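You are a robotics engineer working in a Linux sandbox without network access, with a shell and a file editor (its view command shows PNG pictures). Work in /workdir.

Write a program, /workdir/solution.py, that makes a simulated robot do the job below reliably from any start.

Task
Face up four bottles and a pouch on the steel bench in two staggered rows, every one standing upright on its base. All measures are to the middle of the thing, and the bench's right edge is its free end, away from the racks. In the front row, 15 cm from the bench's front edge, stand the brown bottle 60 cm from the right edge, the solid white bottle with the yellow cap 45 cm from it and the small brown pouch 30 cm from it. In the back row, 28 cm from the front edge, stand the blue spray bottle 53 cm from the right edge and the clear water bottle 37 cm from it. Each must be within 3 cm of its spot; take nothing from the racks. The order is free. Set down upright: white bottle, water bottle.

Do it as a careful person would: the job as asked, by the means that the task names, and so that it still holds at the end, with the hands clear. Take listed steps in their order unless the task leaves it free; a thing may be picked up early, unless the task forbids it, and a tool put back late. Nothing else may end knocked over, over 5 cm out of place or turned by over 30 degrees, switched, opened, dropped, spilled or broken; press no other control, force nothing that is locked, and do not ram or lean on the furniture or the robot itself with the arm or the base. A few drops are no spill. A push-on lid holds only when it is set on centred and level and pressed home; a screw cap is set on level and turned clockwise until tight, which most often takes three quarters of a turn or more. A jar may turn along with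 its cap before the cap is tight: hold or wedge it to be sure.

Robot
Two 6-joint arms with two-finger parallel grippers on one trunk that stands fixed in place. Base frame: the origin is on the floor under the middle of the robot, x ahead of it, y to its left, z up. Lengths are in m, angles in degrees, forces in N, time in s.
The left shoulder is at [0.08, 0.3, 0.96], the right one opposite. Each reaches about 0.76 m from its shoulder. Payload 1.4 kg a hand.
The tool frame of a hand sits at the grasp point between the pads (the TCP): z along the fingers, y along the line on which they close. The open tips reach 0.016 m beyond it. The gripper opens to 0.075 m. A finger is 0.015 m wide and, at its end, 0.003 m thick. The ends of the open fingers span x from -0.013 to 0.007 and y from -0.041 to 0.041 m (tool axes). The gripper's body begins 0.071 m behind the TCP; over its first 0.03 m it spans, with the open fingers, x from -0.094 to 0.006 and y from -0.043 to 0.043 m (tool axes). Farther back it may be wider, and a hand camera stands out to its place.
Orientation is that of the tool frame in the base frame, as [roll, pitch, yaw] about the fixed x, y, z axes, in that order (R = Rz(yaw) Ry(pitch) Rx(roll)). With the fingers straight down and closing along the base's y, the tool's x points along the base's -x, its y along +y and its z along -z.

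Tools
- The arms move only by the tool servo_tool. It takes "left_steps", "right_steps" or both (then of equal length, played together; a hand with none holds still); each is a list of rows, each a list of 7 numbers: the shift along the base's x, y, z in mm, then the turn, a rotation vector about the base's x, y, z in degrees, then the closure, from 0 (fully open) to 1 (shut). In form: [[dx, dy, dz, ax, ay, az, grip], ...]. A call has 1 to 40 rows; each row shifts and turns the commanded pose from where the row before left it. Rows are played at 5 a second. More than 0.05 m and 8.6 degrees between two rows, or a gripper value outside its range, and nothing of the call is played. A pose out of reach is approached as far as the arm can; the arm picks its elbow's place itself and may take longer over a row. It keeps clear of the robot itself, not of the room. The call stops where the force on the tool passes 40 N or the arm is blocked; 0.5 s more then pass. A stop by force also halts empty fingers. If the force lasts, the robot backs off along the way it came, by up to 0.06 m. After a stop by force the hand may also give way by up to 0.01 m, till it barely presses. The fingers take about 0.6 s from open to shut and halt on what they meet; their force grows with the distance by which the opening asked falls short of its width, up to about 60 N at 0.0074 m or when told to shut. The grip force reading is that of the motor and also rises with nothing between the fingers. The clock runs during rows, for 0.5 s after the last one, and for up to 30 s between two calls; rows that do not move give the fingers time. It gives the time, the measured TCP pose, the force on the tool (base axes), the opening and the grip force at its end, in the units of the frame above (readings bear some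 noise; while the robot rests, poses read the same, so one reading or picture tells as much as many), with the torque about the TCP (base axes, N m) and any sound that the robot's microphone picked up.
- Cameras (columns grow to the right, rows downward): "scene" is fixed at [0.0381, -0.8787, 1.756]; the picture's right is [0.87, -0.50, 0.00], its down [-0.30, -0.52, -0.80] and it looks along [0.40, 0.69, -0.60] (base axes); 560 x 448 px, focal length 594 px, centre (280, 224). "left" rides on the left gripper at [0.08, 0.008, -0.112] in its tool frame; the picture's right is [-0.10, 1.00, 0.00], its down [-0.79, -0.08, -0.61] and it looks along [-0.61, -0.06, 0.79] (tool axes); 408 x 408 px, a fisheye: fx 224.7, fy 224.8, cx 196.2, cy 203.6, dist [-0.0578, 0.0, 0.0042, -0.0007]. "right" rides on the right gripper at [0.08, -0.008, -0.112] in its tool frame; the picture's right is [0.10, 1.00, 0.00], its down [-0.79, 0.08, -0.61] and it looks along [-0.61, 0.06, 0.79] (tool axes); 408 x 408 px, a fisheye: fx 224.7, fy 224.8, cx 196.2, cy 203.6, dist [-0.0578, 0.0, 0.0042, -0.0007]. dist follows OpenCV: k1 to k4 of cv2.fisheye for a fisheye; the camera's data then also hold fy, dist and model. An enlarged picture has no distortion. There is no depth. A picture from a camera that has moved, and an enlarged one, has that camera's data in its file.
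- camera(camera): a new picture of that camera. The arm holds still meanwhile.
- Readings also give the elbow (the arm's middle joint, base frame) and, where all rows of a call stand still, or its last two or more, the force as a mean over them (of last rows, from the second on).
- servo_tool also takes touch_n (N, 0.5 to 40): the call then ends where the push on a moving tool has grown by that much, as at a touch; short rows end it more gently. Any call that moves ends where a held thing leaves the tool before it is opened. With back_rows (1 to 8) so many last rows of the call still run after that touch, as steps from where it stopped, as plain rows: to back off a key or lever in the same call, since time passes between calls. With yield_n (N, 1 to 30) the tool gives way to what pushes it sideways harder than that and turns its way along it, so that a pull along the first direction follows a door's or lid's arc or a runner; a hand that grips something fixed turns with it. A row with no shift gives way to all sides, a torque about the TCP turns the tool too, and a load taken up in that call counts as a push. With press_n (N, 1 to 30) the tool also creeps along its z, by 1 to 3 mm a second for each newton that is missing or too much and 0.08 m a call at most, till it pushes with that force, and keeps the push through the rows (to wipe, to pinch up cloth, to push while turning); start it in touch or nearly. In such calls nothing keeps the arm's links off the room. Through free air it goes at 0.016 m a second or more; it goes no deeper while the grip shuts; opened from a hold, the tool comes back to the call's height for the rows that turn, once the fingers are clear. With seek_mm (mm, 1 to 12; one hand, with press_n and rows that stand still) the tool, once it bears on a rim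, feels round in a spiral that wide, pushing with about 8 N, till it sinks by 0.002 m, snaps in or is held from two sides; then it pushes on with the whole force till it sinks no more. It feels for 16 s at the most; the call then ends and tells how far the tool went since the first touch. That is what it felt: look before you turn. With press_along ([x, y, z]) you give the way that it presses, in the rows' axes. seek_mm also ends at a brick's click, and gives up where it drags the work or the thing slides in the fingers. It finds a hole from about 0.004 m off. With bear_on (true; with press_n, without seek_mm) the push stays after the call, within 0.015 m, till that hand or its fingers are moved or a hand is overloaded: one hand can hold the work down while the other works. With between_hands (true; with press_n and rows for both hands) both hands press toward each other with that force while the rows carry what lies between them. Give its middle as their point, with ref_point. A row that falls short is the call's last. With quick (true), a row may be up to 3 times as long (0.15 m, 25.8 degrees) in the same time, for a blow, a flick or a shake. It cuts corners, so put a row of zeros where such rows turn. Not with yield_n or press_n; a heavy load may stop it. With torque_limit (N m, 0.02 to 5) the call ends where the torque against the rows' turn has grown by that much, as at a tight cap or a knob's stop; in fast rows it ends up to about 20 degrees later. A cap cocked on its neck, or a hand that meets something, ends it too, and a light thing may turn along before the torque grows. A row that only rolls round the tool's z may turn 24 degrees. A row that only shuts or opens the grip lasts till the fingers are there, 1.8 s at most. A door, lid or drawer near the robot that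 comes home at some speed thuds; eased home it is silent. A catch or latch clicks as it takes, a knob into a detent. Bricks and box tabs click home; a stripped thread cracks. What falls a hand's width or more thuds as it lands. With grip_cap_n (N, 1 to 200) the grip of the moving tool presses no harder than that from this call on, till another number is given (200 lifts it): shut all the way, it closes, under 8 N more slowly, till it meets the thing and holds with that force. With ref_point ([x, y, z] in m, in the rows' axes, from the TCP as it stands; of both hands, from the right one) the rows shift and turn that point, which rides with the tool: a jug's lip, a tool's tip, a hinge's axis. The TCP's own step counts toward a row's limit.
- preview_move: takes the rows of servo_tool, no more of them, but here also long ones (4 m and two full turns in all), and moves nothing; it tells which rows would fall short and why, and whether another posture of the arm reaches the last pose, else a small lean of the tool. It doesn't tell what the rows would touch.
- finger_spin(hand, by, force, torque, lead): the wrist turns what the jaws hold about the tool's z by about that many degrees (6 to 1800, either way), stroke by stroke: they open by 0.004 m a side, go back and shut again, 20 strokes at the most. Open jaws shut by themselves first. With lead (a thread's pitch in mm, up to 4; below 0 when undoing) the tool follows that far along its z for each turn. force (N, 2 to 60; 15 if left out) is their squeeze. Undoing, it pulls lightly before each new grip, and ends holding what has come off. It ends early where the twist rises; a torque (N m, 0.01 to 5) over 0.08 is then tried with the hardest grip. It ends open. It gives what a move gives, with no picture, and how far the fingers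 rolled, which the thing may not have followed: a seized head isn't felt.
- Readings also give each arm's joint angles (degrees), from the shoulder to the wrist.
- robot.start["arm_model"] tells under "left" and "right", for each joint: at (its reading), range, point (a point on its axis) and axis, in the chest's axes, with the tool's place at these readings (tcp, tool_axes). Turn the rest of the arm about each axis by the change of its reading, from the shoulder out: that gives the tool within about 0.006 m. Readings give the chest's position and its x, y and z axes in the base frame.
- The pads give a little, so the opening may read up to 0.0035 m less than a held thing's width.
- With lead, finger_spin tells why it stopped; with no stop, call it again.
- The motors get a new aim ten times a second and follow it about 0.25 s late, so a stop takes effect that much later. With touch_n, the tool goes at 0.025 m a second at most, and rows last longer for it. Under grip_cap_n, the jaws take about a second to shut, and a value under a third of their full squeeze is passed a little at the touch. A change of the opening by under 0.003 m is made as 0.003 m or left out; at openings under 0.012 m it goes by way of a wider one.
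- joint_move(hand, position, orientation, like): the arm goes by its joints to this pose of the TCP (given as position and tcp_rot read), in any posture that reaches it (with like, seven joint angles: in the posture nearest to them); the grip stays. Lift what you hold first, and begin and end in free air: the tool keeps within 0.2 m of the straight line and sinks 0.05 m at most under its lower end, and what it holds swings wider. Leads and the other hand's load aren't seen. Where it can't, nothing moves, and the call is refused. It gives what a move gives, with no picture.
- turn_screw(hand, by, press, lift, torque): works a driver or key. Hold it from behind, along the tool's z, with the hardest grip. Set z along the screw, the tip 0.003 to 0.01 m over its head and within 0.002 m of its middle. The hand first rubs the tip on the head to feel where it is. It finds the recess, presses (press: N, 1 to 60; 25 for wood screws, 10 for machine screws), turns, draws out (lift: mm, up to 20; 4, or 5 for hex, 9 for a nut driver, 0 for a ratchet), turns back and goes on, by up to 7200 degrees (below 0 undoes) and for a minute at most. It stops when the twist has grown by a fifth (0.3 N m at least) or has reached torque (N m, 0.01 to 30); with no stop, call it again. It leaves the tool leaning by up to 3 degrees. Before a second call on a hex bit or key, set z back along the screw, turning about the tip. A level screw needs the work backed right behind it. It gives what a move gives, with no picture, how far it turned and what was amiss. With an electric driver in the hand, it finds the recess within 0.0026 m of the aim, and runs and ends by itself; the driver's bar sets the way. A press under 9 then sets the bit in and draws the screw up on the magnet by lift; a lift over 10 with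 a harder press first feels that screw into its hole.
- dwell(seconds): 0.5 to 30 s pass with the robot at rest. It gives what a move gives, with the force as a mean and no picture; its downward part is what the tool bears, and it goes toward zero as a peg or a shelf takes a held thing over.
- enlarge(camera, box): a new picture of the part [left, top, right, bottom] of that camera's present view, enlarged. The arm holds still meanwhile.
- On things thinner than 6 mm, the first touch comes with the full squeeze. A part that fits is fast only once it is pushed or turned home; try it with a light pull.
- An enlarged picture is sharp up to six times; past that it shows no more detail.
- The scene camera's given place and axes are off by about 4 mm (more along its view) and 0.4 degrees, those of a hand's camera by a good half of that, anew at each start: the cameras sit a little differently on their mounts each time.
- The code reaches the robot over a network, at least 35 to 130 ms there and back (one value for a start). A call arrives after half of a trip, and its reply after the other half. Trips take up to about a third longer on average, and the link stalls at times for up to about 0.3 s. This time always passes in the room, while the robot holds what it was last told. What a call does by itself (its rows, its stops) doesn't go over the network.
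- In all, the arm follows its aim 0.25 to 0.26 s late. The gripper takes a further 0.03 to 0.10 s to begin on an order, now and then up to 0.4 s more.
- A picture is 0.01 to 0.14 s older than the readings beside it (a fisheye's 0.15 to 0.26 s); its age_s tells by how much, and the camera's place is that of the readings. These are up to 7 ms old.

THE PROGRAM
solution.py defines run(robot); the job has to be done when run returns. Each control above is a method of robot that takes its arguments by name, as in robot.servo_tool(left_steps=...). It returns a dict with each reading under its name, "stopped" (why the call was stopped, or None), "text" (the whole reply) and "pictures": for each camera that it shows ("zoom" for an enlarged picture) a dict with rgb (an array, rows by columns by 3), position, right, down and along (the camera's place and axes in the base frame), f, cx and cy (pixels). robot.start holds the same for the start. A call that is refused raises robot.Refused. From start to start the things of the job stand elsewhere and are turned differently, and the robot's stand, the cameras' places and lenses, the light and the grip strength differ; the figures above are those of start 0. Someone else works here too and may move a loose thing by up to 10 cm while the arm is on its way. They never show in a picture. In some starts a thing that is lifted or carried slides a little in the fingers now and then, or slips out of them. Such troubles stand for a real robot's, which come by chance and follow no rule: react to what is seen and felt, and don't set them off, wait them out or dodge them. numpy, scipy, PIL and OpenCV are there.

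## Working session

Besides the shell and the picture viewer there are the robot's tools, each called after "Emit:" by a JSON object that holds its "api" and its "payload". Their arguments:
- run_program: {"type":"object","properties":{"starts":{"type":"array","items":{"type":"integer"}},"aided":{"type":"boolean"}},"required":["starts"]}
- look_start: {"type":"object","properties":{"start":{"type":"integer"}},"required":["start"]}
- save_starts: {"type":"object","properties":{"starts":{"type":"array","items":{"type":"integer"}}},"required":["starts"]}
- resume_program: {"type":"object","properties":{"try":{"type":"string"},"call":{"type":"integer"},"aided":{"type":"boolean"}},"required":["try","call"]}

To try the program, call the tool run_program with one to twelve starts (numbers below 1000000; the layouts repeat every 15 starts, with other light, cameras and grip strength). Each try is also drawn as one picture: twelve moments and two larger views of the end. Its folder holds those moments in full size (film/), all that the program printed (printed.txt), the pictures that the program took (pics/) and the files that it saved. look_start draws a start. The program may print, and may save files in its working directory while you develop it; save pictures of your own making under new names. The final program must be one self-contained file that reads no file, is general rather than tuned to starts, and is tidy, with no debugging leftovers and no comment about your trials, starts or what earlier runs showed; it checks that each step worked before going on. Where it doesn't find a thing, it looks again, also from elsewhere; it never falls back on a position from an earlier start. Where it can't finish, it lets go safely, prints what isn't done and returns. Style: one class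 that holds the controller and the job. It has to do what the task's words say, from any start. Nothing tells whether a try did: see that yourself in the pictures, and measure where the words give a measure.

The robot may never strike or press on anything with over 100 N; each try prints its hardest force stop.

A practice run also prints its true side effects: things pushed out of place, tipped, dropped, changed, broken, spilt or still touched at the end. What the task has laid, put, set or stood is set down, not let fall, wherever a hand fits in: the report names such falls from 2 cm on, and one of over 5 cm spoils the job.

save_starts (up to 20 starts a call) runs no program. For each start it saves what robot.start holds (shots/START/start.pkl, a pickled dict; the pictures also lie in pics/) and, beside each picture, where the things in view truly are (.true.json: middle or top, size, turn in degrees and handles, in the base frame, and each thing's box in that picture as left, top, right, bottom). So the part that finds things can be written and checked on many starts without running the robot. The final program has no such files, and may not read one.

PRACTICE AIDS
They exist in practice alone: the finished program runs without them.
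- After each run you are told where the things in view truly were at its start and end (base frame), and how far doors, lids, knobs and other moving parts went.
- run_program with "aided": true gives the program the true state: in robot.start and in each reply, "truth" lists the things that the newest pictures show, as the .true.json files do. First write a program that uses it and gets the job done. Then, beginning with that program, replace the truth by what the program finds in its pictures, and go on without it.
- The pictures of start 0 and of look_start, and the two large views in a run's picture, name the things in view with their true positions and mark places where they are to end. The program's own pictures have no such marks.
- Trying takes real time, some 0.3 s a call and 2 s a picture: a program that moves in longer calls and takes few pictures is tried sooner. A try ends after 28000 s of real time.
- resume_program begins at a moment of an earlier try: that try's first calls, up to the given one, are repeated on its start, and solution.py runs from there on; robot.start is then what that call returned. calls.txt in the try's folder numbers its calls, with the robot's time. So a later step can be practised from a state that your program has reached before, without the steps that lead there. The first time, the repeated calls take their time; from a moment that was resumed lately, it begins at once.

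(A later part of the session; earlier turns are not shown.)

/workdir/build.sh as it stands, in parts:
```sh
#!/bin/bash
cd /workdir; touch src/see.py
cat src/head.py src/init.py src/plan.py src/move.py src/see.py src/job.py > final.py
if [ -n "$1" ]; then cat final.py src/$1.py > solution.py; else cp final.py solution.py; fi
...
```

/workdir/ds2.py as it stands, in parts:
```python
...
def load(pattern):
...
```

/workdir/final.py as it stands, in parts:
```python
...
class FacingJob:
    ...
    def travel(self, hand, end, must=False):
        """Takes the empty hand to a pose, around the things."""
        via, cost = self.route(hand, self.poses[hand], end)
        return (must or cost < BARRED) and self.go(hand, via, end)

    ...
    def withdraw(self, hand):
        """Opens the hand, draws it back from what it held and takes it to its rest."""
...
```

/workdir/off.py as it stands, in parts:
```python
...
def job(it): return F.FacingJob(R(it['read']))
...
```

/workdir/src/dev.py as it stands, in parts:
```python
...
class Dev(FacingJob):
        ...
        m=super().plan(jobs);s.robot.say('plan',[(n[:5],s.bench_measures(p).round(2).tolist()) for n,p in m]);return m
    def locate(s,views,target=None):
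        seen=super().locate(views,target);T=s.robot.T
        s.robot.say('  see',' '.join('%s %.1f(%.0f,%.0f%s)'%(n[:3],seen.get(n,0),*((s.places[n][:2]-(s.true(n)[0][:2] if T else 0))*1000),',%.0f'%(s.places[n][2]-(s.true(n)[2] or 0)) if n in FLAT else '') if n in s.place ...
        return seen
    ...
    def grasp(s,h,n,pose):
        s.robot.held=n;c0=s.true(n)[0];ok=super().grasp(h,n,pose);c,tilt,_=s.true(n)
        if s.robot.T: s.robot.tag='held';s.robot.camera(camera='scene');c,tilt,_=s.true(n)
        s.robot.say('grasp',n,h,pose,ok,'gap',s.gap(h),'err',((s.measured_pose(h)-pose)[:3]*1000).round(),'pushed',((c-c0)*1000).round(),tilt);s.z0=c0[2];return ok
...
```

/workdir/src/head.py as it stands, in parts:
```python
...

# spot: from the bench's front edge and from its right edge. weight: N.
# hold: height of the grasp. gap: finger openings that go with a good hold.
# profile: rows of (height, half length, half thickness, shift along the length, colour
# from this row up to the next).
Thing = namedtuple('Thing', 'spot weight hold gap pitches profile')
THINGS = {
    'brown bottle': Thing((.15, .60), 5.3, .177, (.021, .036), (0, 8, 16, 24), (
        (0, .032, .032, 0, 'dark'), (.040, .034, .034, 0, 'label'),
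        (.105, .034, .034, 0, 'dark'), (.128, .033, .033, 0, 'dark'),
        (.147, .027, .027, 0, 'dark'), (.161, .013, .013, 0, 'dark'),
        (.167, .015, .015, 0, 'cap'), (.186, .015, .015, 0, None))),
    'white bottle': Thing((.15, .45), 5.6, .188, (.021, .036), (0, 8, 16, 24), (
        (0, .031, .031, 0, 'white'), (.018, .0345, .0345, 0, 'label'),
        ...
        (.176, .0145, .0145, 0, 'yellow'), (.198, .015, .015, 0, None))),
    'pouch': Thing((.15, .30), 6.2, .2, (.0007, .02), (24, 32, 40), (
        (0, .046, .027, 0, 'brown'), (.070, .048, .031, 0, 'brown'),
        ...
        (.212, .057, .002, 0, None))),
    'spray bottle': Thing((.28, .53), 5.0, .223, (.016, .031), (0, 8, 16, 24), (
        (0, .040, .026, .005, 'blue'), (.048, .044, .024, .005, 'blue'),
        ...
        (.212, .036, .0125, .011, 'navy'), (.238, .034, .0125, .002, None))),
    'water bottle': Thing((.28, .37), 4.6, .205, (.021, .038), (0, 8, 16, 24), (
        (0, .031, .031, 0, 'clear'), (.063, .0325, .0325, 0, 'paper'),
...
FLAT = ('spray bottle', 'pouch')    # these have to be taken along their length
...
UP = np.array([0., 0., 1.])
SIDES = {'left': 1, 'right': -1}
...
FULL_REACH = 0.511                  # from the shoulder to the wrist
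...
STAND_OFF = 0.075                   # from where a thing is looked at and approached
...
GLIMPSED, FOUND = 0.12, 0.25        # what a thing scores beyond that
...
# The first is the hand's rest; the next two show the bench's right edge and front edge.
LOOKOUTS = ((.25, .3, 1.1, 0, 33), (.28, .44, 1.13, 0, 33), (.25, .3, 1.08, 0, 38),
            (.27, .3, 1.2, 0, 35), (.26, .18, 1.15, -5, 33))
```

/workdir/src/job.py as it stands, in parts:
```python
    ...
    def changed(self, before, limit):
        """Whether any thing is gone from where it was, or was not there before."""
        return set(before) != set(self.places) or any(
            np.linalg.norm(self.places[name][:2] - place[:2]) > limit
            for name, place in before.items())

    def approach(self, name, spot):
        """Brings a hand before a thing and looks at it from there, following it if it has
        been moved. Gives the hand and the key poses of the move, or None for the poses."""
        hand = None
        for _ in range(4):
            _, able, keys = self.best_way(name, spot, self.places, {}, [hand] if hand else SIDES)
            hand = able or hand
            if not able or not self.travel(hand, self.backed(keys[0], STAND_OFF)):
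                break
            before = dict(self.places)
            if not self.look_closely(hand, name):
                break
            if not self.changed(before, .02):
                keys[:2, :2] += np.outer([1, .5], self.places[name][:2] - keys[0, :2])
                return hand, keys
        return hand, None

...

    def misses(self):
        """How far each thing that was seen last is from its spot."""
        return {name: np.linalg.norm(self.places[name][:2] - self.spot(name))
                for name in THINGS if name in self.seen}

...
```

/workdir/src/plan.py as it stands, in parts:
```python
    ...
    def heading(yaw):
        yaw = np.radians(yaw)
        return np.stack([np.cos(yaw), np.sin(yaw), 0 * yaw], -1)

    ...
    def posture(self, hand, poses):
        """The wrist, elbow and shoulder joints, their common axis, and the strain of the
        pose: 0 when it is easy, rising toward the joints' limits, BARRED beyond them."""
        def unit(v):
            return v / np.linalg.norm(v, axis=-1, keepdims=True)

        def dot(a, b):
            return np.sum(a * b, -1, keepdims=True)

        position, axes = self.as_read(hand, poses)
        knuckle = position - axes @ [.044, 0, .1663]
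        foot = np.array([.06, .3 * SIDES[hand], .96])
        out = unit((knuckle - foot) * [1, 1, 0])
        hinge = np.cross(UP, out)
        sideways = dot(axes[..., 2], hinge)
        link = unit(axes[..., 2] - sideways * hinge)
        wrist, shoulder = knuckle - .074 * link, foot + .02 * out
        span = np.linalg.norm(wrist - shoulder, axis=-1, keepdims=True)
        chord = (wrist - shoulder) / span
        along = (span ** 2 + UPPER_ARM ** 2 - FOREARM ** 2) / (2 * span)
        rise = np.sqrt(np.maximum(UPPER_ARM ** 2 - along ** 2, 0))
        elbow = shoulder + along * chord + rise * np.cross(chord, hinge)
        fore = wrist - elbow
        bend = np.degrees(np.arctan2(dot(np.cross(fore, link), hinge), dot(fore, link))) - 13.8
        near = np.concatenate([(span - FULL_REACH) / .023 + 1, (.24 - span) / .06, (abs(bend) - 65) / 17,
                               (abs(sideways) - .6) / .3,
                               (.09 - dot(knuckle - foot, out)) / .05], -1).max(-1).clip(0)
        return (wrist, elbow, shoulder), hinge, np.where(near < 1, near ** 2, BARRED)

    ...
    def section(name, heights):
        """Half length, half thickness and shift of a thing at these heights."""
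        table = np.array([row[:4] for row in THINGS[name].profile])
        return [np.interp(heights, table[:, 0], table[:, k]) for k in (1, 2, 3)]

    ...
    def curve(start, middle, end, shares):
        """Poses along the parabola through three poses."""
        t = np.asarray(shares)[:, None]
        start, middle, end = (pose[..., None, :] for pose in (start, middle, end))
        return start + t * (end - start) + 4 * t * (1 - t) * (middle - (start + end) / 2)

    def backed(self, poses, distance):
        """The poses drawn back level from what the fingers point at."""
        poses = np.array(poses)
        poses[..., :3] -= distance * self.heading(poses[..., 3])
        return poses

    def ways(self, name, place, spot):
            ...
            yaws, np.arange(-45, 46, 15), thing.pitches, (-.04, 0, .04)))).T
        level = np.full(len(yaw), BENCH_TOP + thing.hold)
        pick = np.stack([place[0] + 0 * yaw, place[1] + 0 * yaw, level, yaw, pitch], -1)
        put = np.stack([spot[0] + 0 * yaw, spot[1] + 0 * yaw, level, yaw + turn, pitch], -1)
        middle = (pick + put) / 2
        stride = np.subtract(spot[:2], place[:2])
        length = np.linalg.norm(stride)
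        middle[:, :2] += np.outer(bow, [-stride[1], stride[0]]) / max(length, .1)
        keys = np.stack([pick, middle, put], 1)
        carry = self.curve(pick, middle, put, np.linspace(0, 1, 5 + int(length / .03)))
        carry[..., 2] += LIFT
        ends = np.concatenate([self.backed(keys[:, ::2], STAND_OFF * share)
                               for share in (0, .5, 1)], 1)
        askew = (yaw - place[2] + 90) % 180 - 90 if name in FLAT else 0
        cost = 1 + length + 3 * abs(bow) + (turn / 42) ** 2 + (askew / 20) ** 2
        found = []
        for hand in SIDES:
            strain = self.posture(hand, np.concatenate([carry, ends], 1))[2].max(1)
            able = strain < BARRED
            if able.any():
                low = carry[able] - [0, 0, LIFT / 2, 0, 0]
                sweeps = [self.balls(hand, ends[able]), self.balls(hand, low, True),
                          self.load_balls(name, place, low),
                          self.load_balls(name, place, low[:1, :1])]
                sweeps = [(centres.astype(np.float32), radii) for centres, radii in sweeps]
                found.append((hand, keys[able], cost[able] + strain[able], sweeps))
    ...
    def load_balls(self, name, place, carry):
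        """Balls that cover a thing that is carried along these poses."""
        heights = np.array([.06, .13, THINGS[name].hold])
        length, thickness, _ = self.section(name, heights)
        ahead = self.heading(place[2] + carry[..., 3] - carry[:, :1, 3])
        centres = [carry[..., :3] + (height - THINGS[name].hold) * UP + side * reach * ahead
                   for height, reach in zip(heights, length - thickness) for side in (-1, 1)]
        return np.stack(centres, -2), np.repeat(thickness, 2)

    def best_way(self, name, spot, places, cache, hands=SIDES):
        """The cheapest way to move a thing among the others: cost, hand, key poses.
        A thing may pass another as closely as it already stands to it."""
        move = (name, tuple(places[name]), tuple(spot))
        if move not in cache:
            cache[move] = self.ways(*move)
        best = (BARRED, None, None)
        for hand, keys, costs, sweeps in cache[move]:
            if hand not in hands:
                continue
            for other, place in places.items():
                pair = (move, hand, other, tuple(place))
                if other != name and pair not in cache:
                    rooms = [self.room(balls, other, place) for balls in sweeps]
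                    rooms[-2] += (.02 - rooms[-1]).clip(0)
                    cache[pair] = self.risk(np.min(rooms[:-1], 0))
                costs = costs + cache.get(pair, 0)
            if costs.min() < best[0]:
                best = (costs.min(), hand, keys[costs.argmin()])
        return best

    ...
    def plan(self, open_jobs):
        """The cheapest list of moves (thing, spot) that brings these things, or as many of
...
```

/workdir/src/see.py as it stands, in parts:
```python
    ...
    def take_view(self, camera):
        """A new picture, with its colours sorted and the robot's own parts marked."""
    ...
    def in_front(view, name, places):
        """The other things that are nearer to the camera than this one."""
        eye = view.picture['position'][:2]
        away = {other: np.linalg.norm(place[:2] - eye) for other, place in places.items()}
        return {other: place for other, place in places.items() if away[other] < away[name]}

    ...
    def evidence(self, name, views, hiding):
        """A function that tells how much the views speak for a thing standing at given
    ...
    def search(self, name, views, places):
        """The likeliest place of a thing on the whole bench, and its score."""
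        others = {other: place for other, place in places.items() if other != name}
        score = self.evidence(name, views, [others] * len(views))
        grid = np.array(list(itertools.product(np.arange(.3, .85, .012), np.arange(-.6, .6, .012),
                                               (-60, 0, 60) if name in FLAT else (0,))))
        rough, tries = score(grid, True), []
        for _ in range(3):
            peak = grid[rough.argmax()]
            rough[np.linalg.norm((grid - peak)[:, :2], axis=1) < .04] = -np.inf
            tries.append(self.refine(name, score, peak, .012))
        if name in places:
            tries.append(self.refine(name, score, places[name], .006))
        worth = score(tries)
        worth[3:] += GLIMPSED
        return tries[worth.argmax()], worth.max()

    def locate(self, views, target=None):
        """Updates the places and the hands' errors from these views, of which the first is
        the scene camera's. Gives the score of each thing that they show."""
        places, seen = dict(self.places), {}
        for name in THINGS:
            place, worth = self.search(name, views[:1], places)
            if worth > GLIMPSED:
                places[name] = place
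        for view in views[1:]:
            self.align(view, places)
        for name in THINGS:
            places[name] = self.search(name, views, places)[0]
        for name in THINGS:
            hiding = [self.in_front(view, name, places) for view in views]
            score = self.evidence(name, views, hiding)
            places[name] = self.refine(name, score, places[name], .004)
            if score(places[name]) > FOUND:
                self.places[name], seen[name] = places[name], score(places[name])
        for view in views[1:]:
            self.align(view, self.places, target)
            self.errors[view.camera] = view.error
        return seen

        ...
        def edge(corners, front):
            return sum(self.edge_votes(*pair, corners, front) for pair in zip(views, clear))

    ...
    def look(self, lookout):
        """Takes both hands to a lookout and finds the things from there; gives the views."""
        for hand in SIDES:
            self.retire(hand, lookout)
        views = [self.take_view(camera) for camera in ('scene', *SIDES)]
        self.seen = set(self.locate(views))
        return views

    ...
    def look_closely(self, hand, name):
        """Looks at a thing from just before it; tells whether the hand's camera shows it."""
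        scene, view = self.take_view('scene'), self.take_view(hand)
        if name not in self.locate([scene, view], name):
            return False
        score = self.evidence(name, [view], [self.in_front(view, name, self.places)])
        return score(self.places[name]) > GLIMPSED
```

```bash
cd /workdir && python - <<'EOF'
import re
def sub(path, old, new, count=1):
    s=open(path).read()
    assert s.count(old)>=1, (path, old)
    if count==1: assert s.count(old)==1, (path, old, s.count(old))
    open(path,'w').write(s.replace(old,new))

# head
sub('src/head.py', """# spot: from the bench's front edge and from its right edge. weight: N.
# hold: height of the grasp. gap: finger openings that go with a good hold.
""", """# spot: from the bench's front edge and from its right edge. weight: N.
# hold: height of the grasp. short: how far before the thing's middle the TCP stops, so that
# the thing hangs plumb. gap: finger openings that go with a good hold.
""")
sub('src/head.py', "'spot weight hold gap pitches profile'", "'spot weight hold short gap pitches profile'")
sub('src/head.py', "5.3, .177, (", "5.3, .177, 0, (")
sub('src/head.py', "5.6, .188, (", "5.6, .188, 0, (")
sub('src/head.py', "6.2, .2, (", "6.2, .2, .008, (")
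sub('src/head.py', "5.0, .223, (", "5.0, .223, 0, (")
sub('src/head.py', "4.6, .205, (", "4.6, .205, 0, (")
sub('src/head.py', "LOOKOUTS = ((.25, .3, 1.1, 0, 33),", "LOOKOUTS = ((.25, .3, 1.1, -15, 33),")

# plan
sub('src/plan.py', """        near = np.concatenate([(span - FULL_REACH) / .023 + 1, (.24 - span) / .06, (abs(bend) - 65) / 17,
                               (abs(sideways) - .6) / .3,
""", """        near = np.concatenate([(span - FULL_REACH) / .023 + 1, (.24 - span) / .06,
                               (abs(bend) - 65) / 17, (abs(sideways) - .6) / .3,
""")
sub('src/plan.py', """        keys = np.stack([pick, middle, put], 1)
        carry = self.curve(pick, middle, put, np.linspace(0, 1, 5 + int(length / .03)))
""", """        keys = self.backed(np.stack([pick, middle, put], 1), thing.short)
        carry = self.curve(*keys.swapaxes(0, 1), np.linspace(0, 1, 5 + int(length / .03)))
""")
sub('src/plan.py', """        askew = (yaw - place[2] + 90) % 180 - 90 if name in FLAT else 0
        cost = 1 + length + 3 * abs(bow) + (turn / 42) ** 2 + (askew / 20) ** 2
""", """        cost = 1 + length + 3 * abs(bow) + (turn / 42) ** 2
        if name in FLAT:
            cost += ((yaw - yaws[1]) / 20) ** 2 + ((yaws[1] + turn - self.corner[2]) / 50) ** 2
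""")
sub('src/plan.py', """        heights = np.array([.06, .13, THINGS[name].hold])
        length, thickness, _ = self.section(name, heights)
        ahead = self.heading(place[2] + carry[..., 3] - carry[:, :1, 3])
        centres = [carry[..., :3] + (height - THINGS[name].hold) * UP + side * reach * ahead
""", """        heights = np.array([.06, .13, THINGS[name].hold])
        length, thickness, _ = self.section(name, heights)
        ahead = self.heading(place[2] + carry[..., 3] - carry[:, :1, 3])
        top = self.backed(carry, -THINGS[name].short)[..., :3]
        centres = [top + (height - heights[-1]) * UP + side * reach * ahead
""")

# see
sub('src/see.py', """        \"\"\"The likeliest place of a thing on the whole bench, and its score.\"\"\"
""", """        \"\"\"The likeliest place of a thing on the whole bench, and its score. The place at
        which it is thought to stand is given a start on the others.\"\"\"
""")
sub('src/see.py', "        worth[3:] += GLIMPSED\n", "        worth[3:] += GLIMPSED * len(views)\n")
sub('src/see.py', """    def locate(self, views, target=None):
        \"\"\"Updates the places and the hands' errors from these views, of which the first is
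        the scene camera's. Gives the score of each thing that they show.\"\"\"
        places, seen = dict(self.places), {}
        for name in THINGS:
            place, worth = self.search(name, views[:1], places)
            if worth > GLIMPSED:
                places[name] = place
        for view in views[1:]:
""", """    def rough_places(self, scene):
        \"\"\"Where the things stand by the scene camera alone.\"\"\"
        places = dict(self.places)
        for name in THINGS:
            place, worth = self.search(name, [scene], places)
            if worth > GLIMPSED:
                places[name] = place
        return places

    def locate(self, views, places, target=None):
        \"\"\"Updates the places, beginning with these, and the hands' errors from the scene
        camera's view and the hands' views. Gives the score of each thing that they show.\"\"\"
        seen = {}
        for view in views[1:]:
""")
sub('src/see.py', "        self.seen = set(self.locate(views))\n", "        self.seen = set(self.locate(views, self.rough_places(views[0])))\n")
sub('src/see.py', """        scene, view = self.take_view('scene'), self.take_view(hand)
        if name not in self.locate([scene, view], name):
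            return False
        score = self.evidence(name, [view], [self.in_front(view, name, self.places)])
""", """        views = {camera: self.take_view(camera) for camera in ('scene', *SIDES)}
        if name not in self.locate(list(views.values()), dict(self.places), name):
            return False
        score = self.evidence(name, [views[hand]], [self.in_front(views[hand], name, self.places)])
""")

# job
s=open('src/job.py').read()
a=s.index("    def approach("); b=s.index("    def misses(")
s=s[:a]+'''    def approach(self, hand, name, keys):
        """Brings a hand before a thing and looks from there. Tells whether all things are
        still in their places, and aims the key poses at the thing as it is seen from there."""
        before = dict(self.places)
        if not (self.travel(hand, self.backed(keys[0], STAND_OFF))
                and self.look_closely(hand, name)) or self.changed(before, .02):
            return False
        keys[:2, :2] += np.outer([1, .5], (self.places[name] - before[name])[:2])
        return True

    def move_thing(self, name, spot):
        """Moves a thing to a spot; tells whether the hand felt that it went as planned."""
        _, hand, keys = self.best_way(name, spot, self.places, {})
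        if not hand:
            return False
        done = (self.approach(hand, name, keys) and self.grasp(hand, name, keys[0])
                and self.carry(hand, name, keys))
        if done:
            self.places[name] = np.append(spot, self.places[name][2] + keys[2, 3] - keys[0, 3])
        self.withdraw(hand)
        return done

'''+s[b:]
open('src/job.py','w').write(s)
sub('src/plan.py', "    def best_way(self, name, spot, places, cache, hands=SIDES):", "    def best_way(self, name, spot, places, cache):")
sub('src/plan.py', """            if hand not in hands:
                continue
""", "")
sub('src/dev.py', """    def locate(s,views,target=None):
        seen=super().locate(views,target);T=s.robot.T""", """    def locate(s,views,places,target=None):
        seen=super().locate(views,places,target);T=s.robot.T""")
EOF
./build.sh dev; cat off.py; cat ds2.py | head -40; cat t17.py; cat summ.sh; ls
```

```text
import numpy as np,cv2,pickle,time,os
import final as F
from ds2 import *
np.set_printoptions(precision=3,suppress=True,linewidth=200)
class R:
    def __init__(s,read): s.start=read
    def camera(s,camera): return {'pictures':{camera:s.it['pic']}}
def tplace(t):
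    yaw=t.get('yaw')
    if yaw is None:
        c=np.array(t['corners']);d=c[0]-c[2];yaw=np.degrees(np.arctan2(d[1],d[0]))
    return np.array([*t['centre'][:2],yaw])
def tplaces(it): return {n:tplace(t)*([1,1,1] if n in F.FLAT else [1,1,0]) for n,t in it['truth'].items()}
def job(it): return F.FacingJob(R(it['read']))
def view(J,it):
    J.robot.it=it;J.reading=it['read'];return J.take_view(it['cam'])
def draw(J,v,places,z=2,extra=None):
    im=v.picture['rgb'].copy();im[v.blocked>0]=im[v.blocked>0]*.7+[50,0,0]
    im=cv2.resize(im,None,fx=z,fy=z,interpolation=cv2.INTER_CUBIC)
    P=[J.template_points(n,p,J.camera_pose(v)[0])[2:].mean(0) for n,p in places.items()]+([extra] if extra is not None else [])
    for p in P:
        for x,y in zip(*J.pixels(v,p)):
            if abs(x)<2000 and abs(y)<2000: cv2.circle(im,(int((x+.5)*z),int((y+.5)*z)),1,(255,0,255),-1)
    return im if v.camera=='scene' else im[::-1,::-1]
def data():
    if not os.path.exists('data.pkl'):
        I=load('runs/007_start*')+load('runs/013_start*')
        rd=None
        for i in I:
            if i['read'] is not None: rd=i['read']
            i['read']=rd
        pickle.dump(I,open('data.pkl','wb'))
    return pickle.load(open('data.pkl','rb'))
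import pickle,glob,numpy as np,cv2
from ds import sheet
NAME={'pine disinfectant bottle':'brown bottle','fabric whitener bottle':'white bottle','glass cleaner spray bottle':'spray bottle','water bottle':'water bottle','small wool wash pouch':'pouch'}
def load(pattern):
    out=[]
    for f in sorted(glob.glob(pattern+'/log.pkl'),key=lambda f:(f.split('_')[0],int(f.split('start')[1].split('/')[0]))):
        T={};edge=None;read=None
        for tag,o in pickle.load(open(f,'rb')):
            for t in o.get('truth',[]):
                if t['name'] in NAME: T[NAME[t['name']]]=t
                if t['name']=='bench front strip': edge=np.array(t['top'][:2])-[.13,.69]
            if 'all' in o: T=dict(o['all'])
            if o.get('corner') is not None: edge=o['corner'][:2]
            for cam,p in o.get('pictures',{}).items():
                out.append(dict(run=f.split('/')[1],tag=tag,cam=cam,pic=p,truth=dict(T),edge=edge,pose=o.get('pose'),read=o.get('read'),seen=[NAME[t['name']] for t in o.get('truth',[]) if t['name'] in NAME]))
    return out
from off import *
import sys
from multiprocessing import Pool
C=pickle.load(open('close.pkl','rb'))
def one(k):
    g=C[k];J=job(g[0]);n=g[0]['tag'][6:];P=tplaces(g[1]);V=[view(J,it) for it in g]
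    for v in V: 
        if v.camera=='scene':
            marks=J.landmarks(v,P);v.error=J.climb(lambda e:sum(J.agreement(m,l,*J.pixels(v,p,e)) for m,p,l in marks)-.01*np.square(e/F.SCENE_ERROR).sum(1),v.error,F.SCENE_ERROR,100,6)
        else: J.align(v,P,n)
    others={o:p for o,p in P.items() if o!=n};sc=J.evidence(n,V,[others]*2)
    loc=J.refine(n,sc,P[n],.006);parts=[J.evidence(n,[v],[others])(loc) for v in V]
    # best far alternative
    best=(-1,None)
    for a in range(8):
        for r in (.04,.08):
            q=J.refine(n,sc,P[n]+[r*np.cos(a*np.pi/4),r*np.sin(a*np.pi/4),0],.012)
            if np.linalg.norm((q-P[n])[:2])>.02 and sc(q)>best[0]: best=(sc(q),q)
    print(k,g[0]['run'],n[:5],g[1]['cam'][0],'local %.2f (%.2f+%.2f)'%(sc(loc),*parts),((loc-P[n])*[1e3,1e3,1]).round(),'far %.2f'%best[0],((best[1]-P[n])*[1e3,1e3,1]).round(),flush=True)
if __name__=='__main__':
    cv2.setNumThreads(1)
    with Pool(2) as p: p.map(one,range(len(C)),1)
#!/bin/bash
# summ.sh RUN: unusual lines and pouch moves
for d in runs/$1_start*; do echo "== $d $(grep -c ' moved ' $d/log.txt) moves; $(grep corner $d/log.txt | cut -c13-)"; grep -E "STOPPED|MOVED|reach|thud|sound|FAILED|False|UNSEEN" $d/log.txt | cut -c1-190; done
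aligned.pkl
bak
base.py
build.sh
close.pkl
data.pkl
ds.py
ds2.py
e1.py
e2.py
e3.py
e4.py
e5.py
e6.py
e7.py
e8.py
e9.py
fake.py
final.py
first.pkl
k1.py
k2.py
kin.py
located.pkl
mkclose.py
mkfirst.py
mkviews.py
mont.py
off.py
park.py
pics
rect.py
runs
shots
solution.py
src
start0
summ.sh
t1.py
t10.py
t11.py
t12.py
t13.py
t14.py
t15.py
t16.py
t17.out
t17.py
t2.py
t3.py
t4.py
t5.py
t6.py
t7.py
t8.py
t9.py
tab.py
tplan.py
v.png
views.pkl
```

```bash
cd /workdir && export OMP_NUM_THREADS=1 OPENBLAS_NUM_THREADS=1 && cat tplan.py && timeout 500 python tplan.py '[(0,0),(4,0),(7,0),(5,0)]' 2>&1 | tail -20
```

```text
from off import *
import sys
from multiprocessing import Pool
G=pickle.load(open('first.pkl','rb'))
def one(a):
    s,seed=a;g=G[s];J=job(g[0]);J.places=tplaces(g[2]);J.seen=set(J.places);J.corner=np.array([*g[2]['edge']-.003,0])
    r=np.random.default_rng(seed+s)
    for h in F.SIDES: J.errors[h]=r.standard_normal(6)*F.HAND_ERROR*(seed>0)
    t=time.time();pl=J.plan(set(F.THINGS));t=time.time()-t;out=[];tot=0
    for n,p in pl:
        c,h,k=J.best_way(n,p,J.places,{});tot+=c
        goal=np.allclose(p,J.spot(n))
        out.append('%s%s %s %.0f %d>%d'%(n[:3],'' if goal else '(%.2f,%.2f)'%tuple(p-J.corner[:2]),h[0],c,k[0,3],k[2,3]));J.places[n]=np.append(p,J.places[n][2]+k[2,3]-k[0,3])
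    print(s,seed,'%.0fs'%t,'cost %.0f'%tot,'LEFT' if max(J.misses().values())>.001 else '',' | '.join(out),flush=True)
if __name__=='__main__':
    with Pool(2) as p: p.map(one,eval(sys.argv[1]),1)
    return list(map(*args))
  File "/workdir/tplan.py", line 6, in one
    s,seed=a;g=G[s];J=job(g[0]);J.places=tplaces(g[2]);J.seen=set(J.places);J.corner=np.array([*g[2]['edge']-.003,0])
               ~^^^
KeyError: 5
"""

The above exception was the direct cause of the following exception:

Traceback (most recent call last):
  File "/workdir/tplan.py", line 16, in <module>
    with Pool(2) as p: p.map(one,eval(sys.argv[1]),1)
                       ~~~~~^^^^^^^^^^^^^^^^^^^^^^^^^
KeyError: 5
```

```bash
cd /workdir && export OMP_NUM_THREADS=1 OPENBLAS_NUM_THREADS=1 && python -c "
import pickle;G=pickle.load(open('first.pkl','rb'));print(sorted(G), sorted({k%15 for k in G}))" && timeout 560 python tplan.py '[(k,0) for k in {k%15:k for k in G}.values()]' 2>&1 | tail -20
```

```text
[0, 1, 2, 3, 4, 6, 7, 8, 9, 10, 11, 12, 13, 20, 22, 28, 30, 31, 32, 33, 34, 35, 36, 37, 38, 39, 40, 41] [0, 1, 2, 3, 4, 5, 6, 7, 8, 9, 10, 11, 12, 13]
31 0 9s cost 9  bro(0.12,0.39) r 1 10>10 | spr l 1 0>0 | bro l 1 -50>-50 | whi r 1 10>10 | pou(0.12,0.10) r 1 0>0 | wat r 1 0>15 | pou r 1 0>0
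32 0 9s cost 9  spr(0.12,0.48) l 1 0>0 | bro l 1 -30>-30 | spr l 1 0>15 | whi r 1 10>10 | pou(0.12,0.10) r 1 0>0 | wat r 1 0>15 | pou r 1 0>0
34 0 8s cost 9  bro(0.12,0.39) l 1 -30>-30 | spr l 1 0>0 | pou(0.12,0.10) r 1 0>0 | bro l 1 -40>-40 | whi r 1 10>10 | wat r 1 0>15 | pou r 1 0>0
33 0 10s cost 8  bro(0.12,0.39) l 1 -30>-30 | spr l 1 0>0 | pou(0.12,0.10) r 1 0>0 | bro l 1 -40>-40 | whi r 1 10>10 | wat r 1 0>15 | pou r 1 0>0
37 0 11s cost 10  whi r 1 20>20 | bro l 1 -30>-30 | pou(0.12,0.10) r 1 0>0 | wat r 1 0>15 | pou r 1 0>0 | spr l 4 0>0
36 0 13s cost 8  bro(0.12,0.39) l 1 -20>-20 | spr l 1 0>0 | pou(0.12,0.10) r 1 0>0 | bro l 1 -30>-30 | whi r 1 20>20 | wat r 1 10>10 | pou r 1 0>0
39 0 6s cost 9  bro(0.12,0.39) r 1 20>20 | spr l 1 0>0 | bro l 1 -50>-50 | whi r 1 10>10 | pou(0.12,0.10) r 1 0>0 | wat r 2 -10>5 | pou r 1 0>0
38 0 14s cost 9  whi r 1 20>20 | pou(0.12,0.10) r 1 0>0 | wat r 1 10>10 | pou r 1 0>0 | bro(0.12,0.57) l 1 -10>-10 | spr l 2 -10>-40 | bro l 1 -30>-30
40 0 9s cost 10  spr(0.12,0.48) l 1 0>-15 | bro l 1 -40>-40 | spr l 2 -5>10 | whi r 1 10>10 | pou(0.12,0.10) r 1 0>0 | wat r 1 0>15 | pou r 1 0>0
41 0 10s cost 8  bro(0.12,0.39) l 1 -30>-30 | spr l 1 0>0 | pou(0.12,0.10) r 1 0>0 | bro l 1 -40>-40 | whi r 1 10>10 | wat r 1 0>15 | pou r 1 0>0
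12 0 10s cost 10  spr(0.12,0.48) l 1 0>-15 | bro l 1 -30>-30 | spr l 2 -5>10 | whi r 1 10>10 | pou(0.12,0.10) r 1 0>0 | wat r 1 0>15 | pou r 1 0>0
28 0 8s cost 9  spr(0.12,0.48) l 1 0>0 | bro l 1 -30>-30 | spr l 1 0>15 | whi r 1 20>20 | pou(0.12,0.10) r 1 0>0 | wat r 2 -10>20 | pou r 1 0>0
30 0 6s cost 9  spr(0.12,0.48) l 1 0>0 | bro l 1 -30>-30 | spr l 1 0>15 | whi r 1 20>20 | pou(0.12,0.10) r 1 0>0 | wat r 1 0>15 | pou r 1 0>0
35 0 7s cost 9  bro(0.12,0.39) r 1 10>10 | spr l 1 0>0 | bro l 1 -40>-40 | whi r 1 20>20 | pou(0.12,0.10) r 1 0>0 | wat r 1 0>15 | pou r 1 0>0
```

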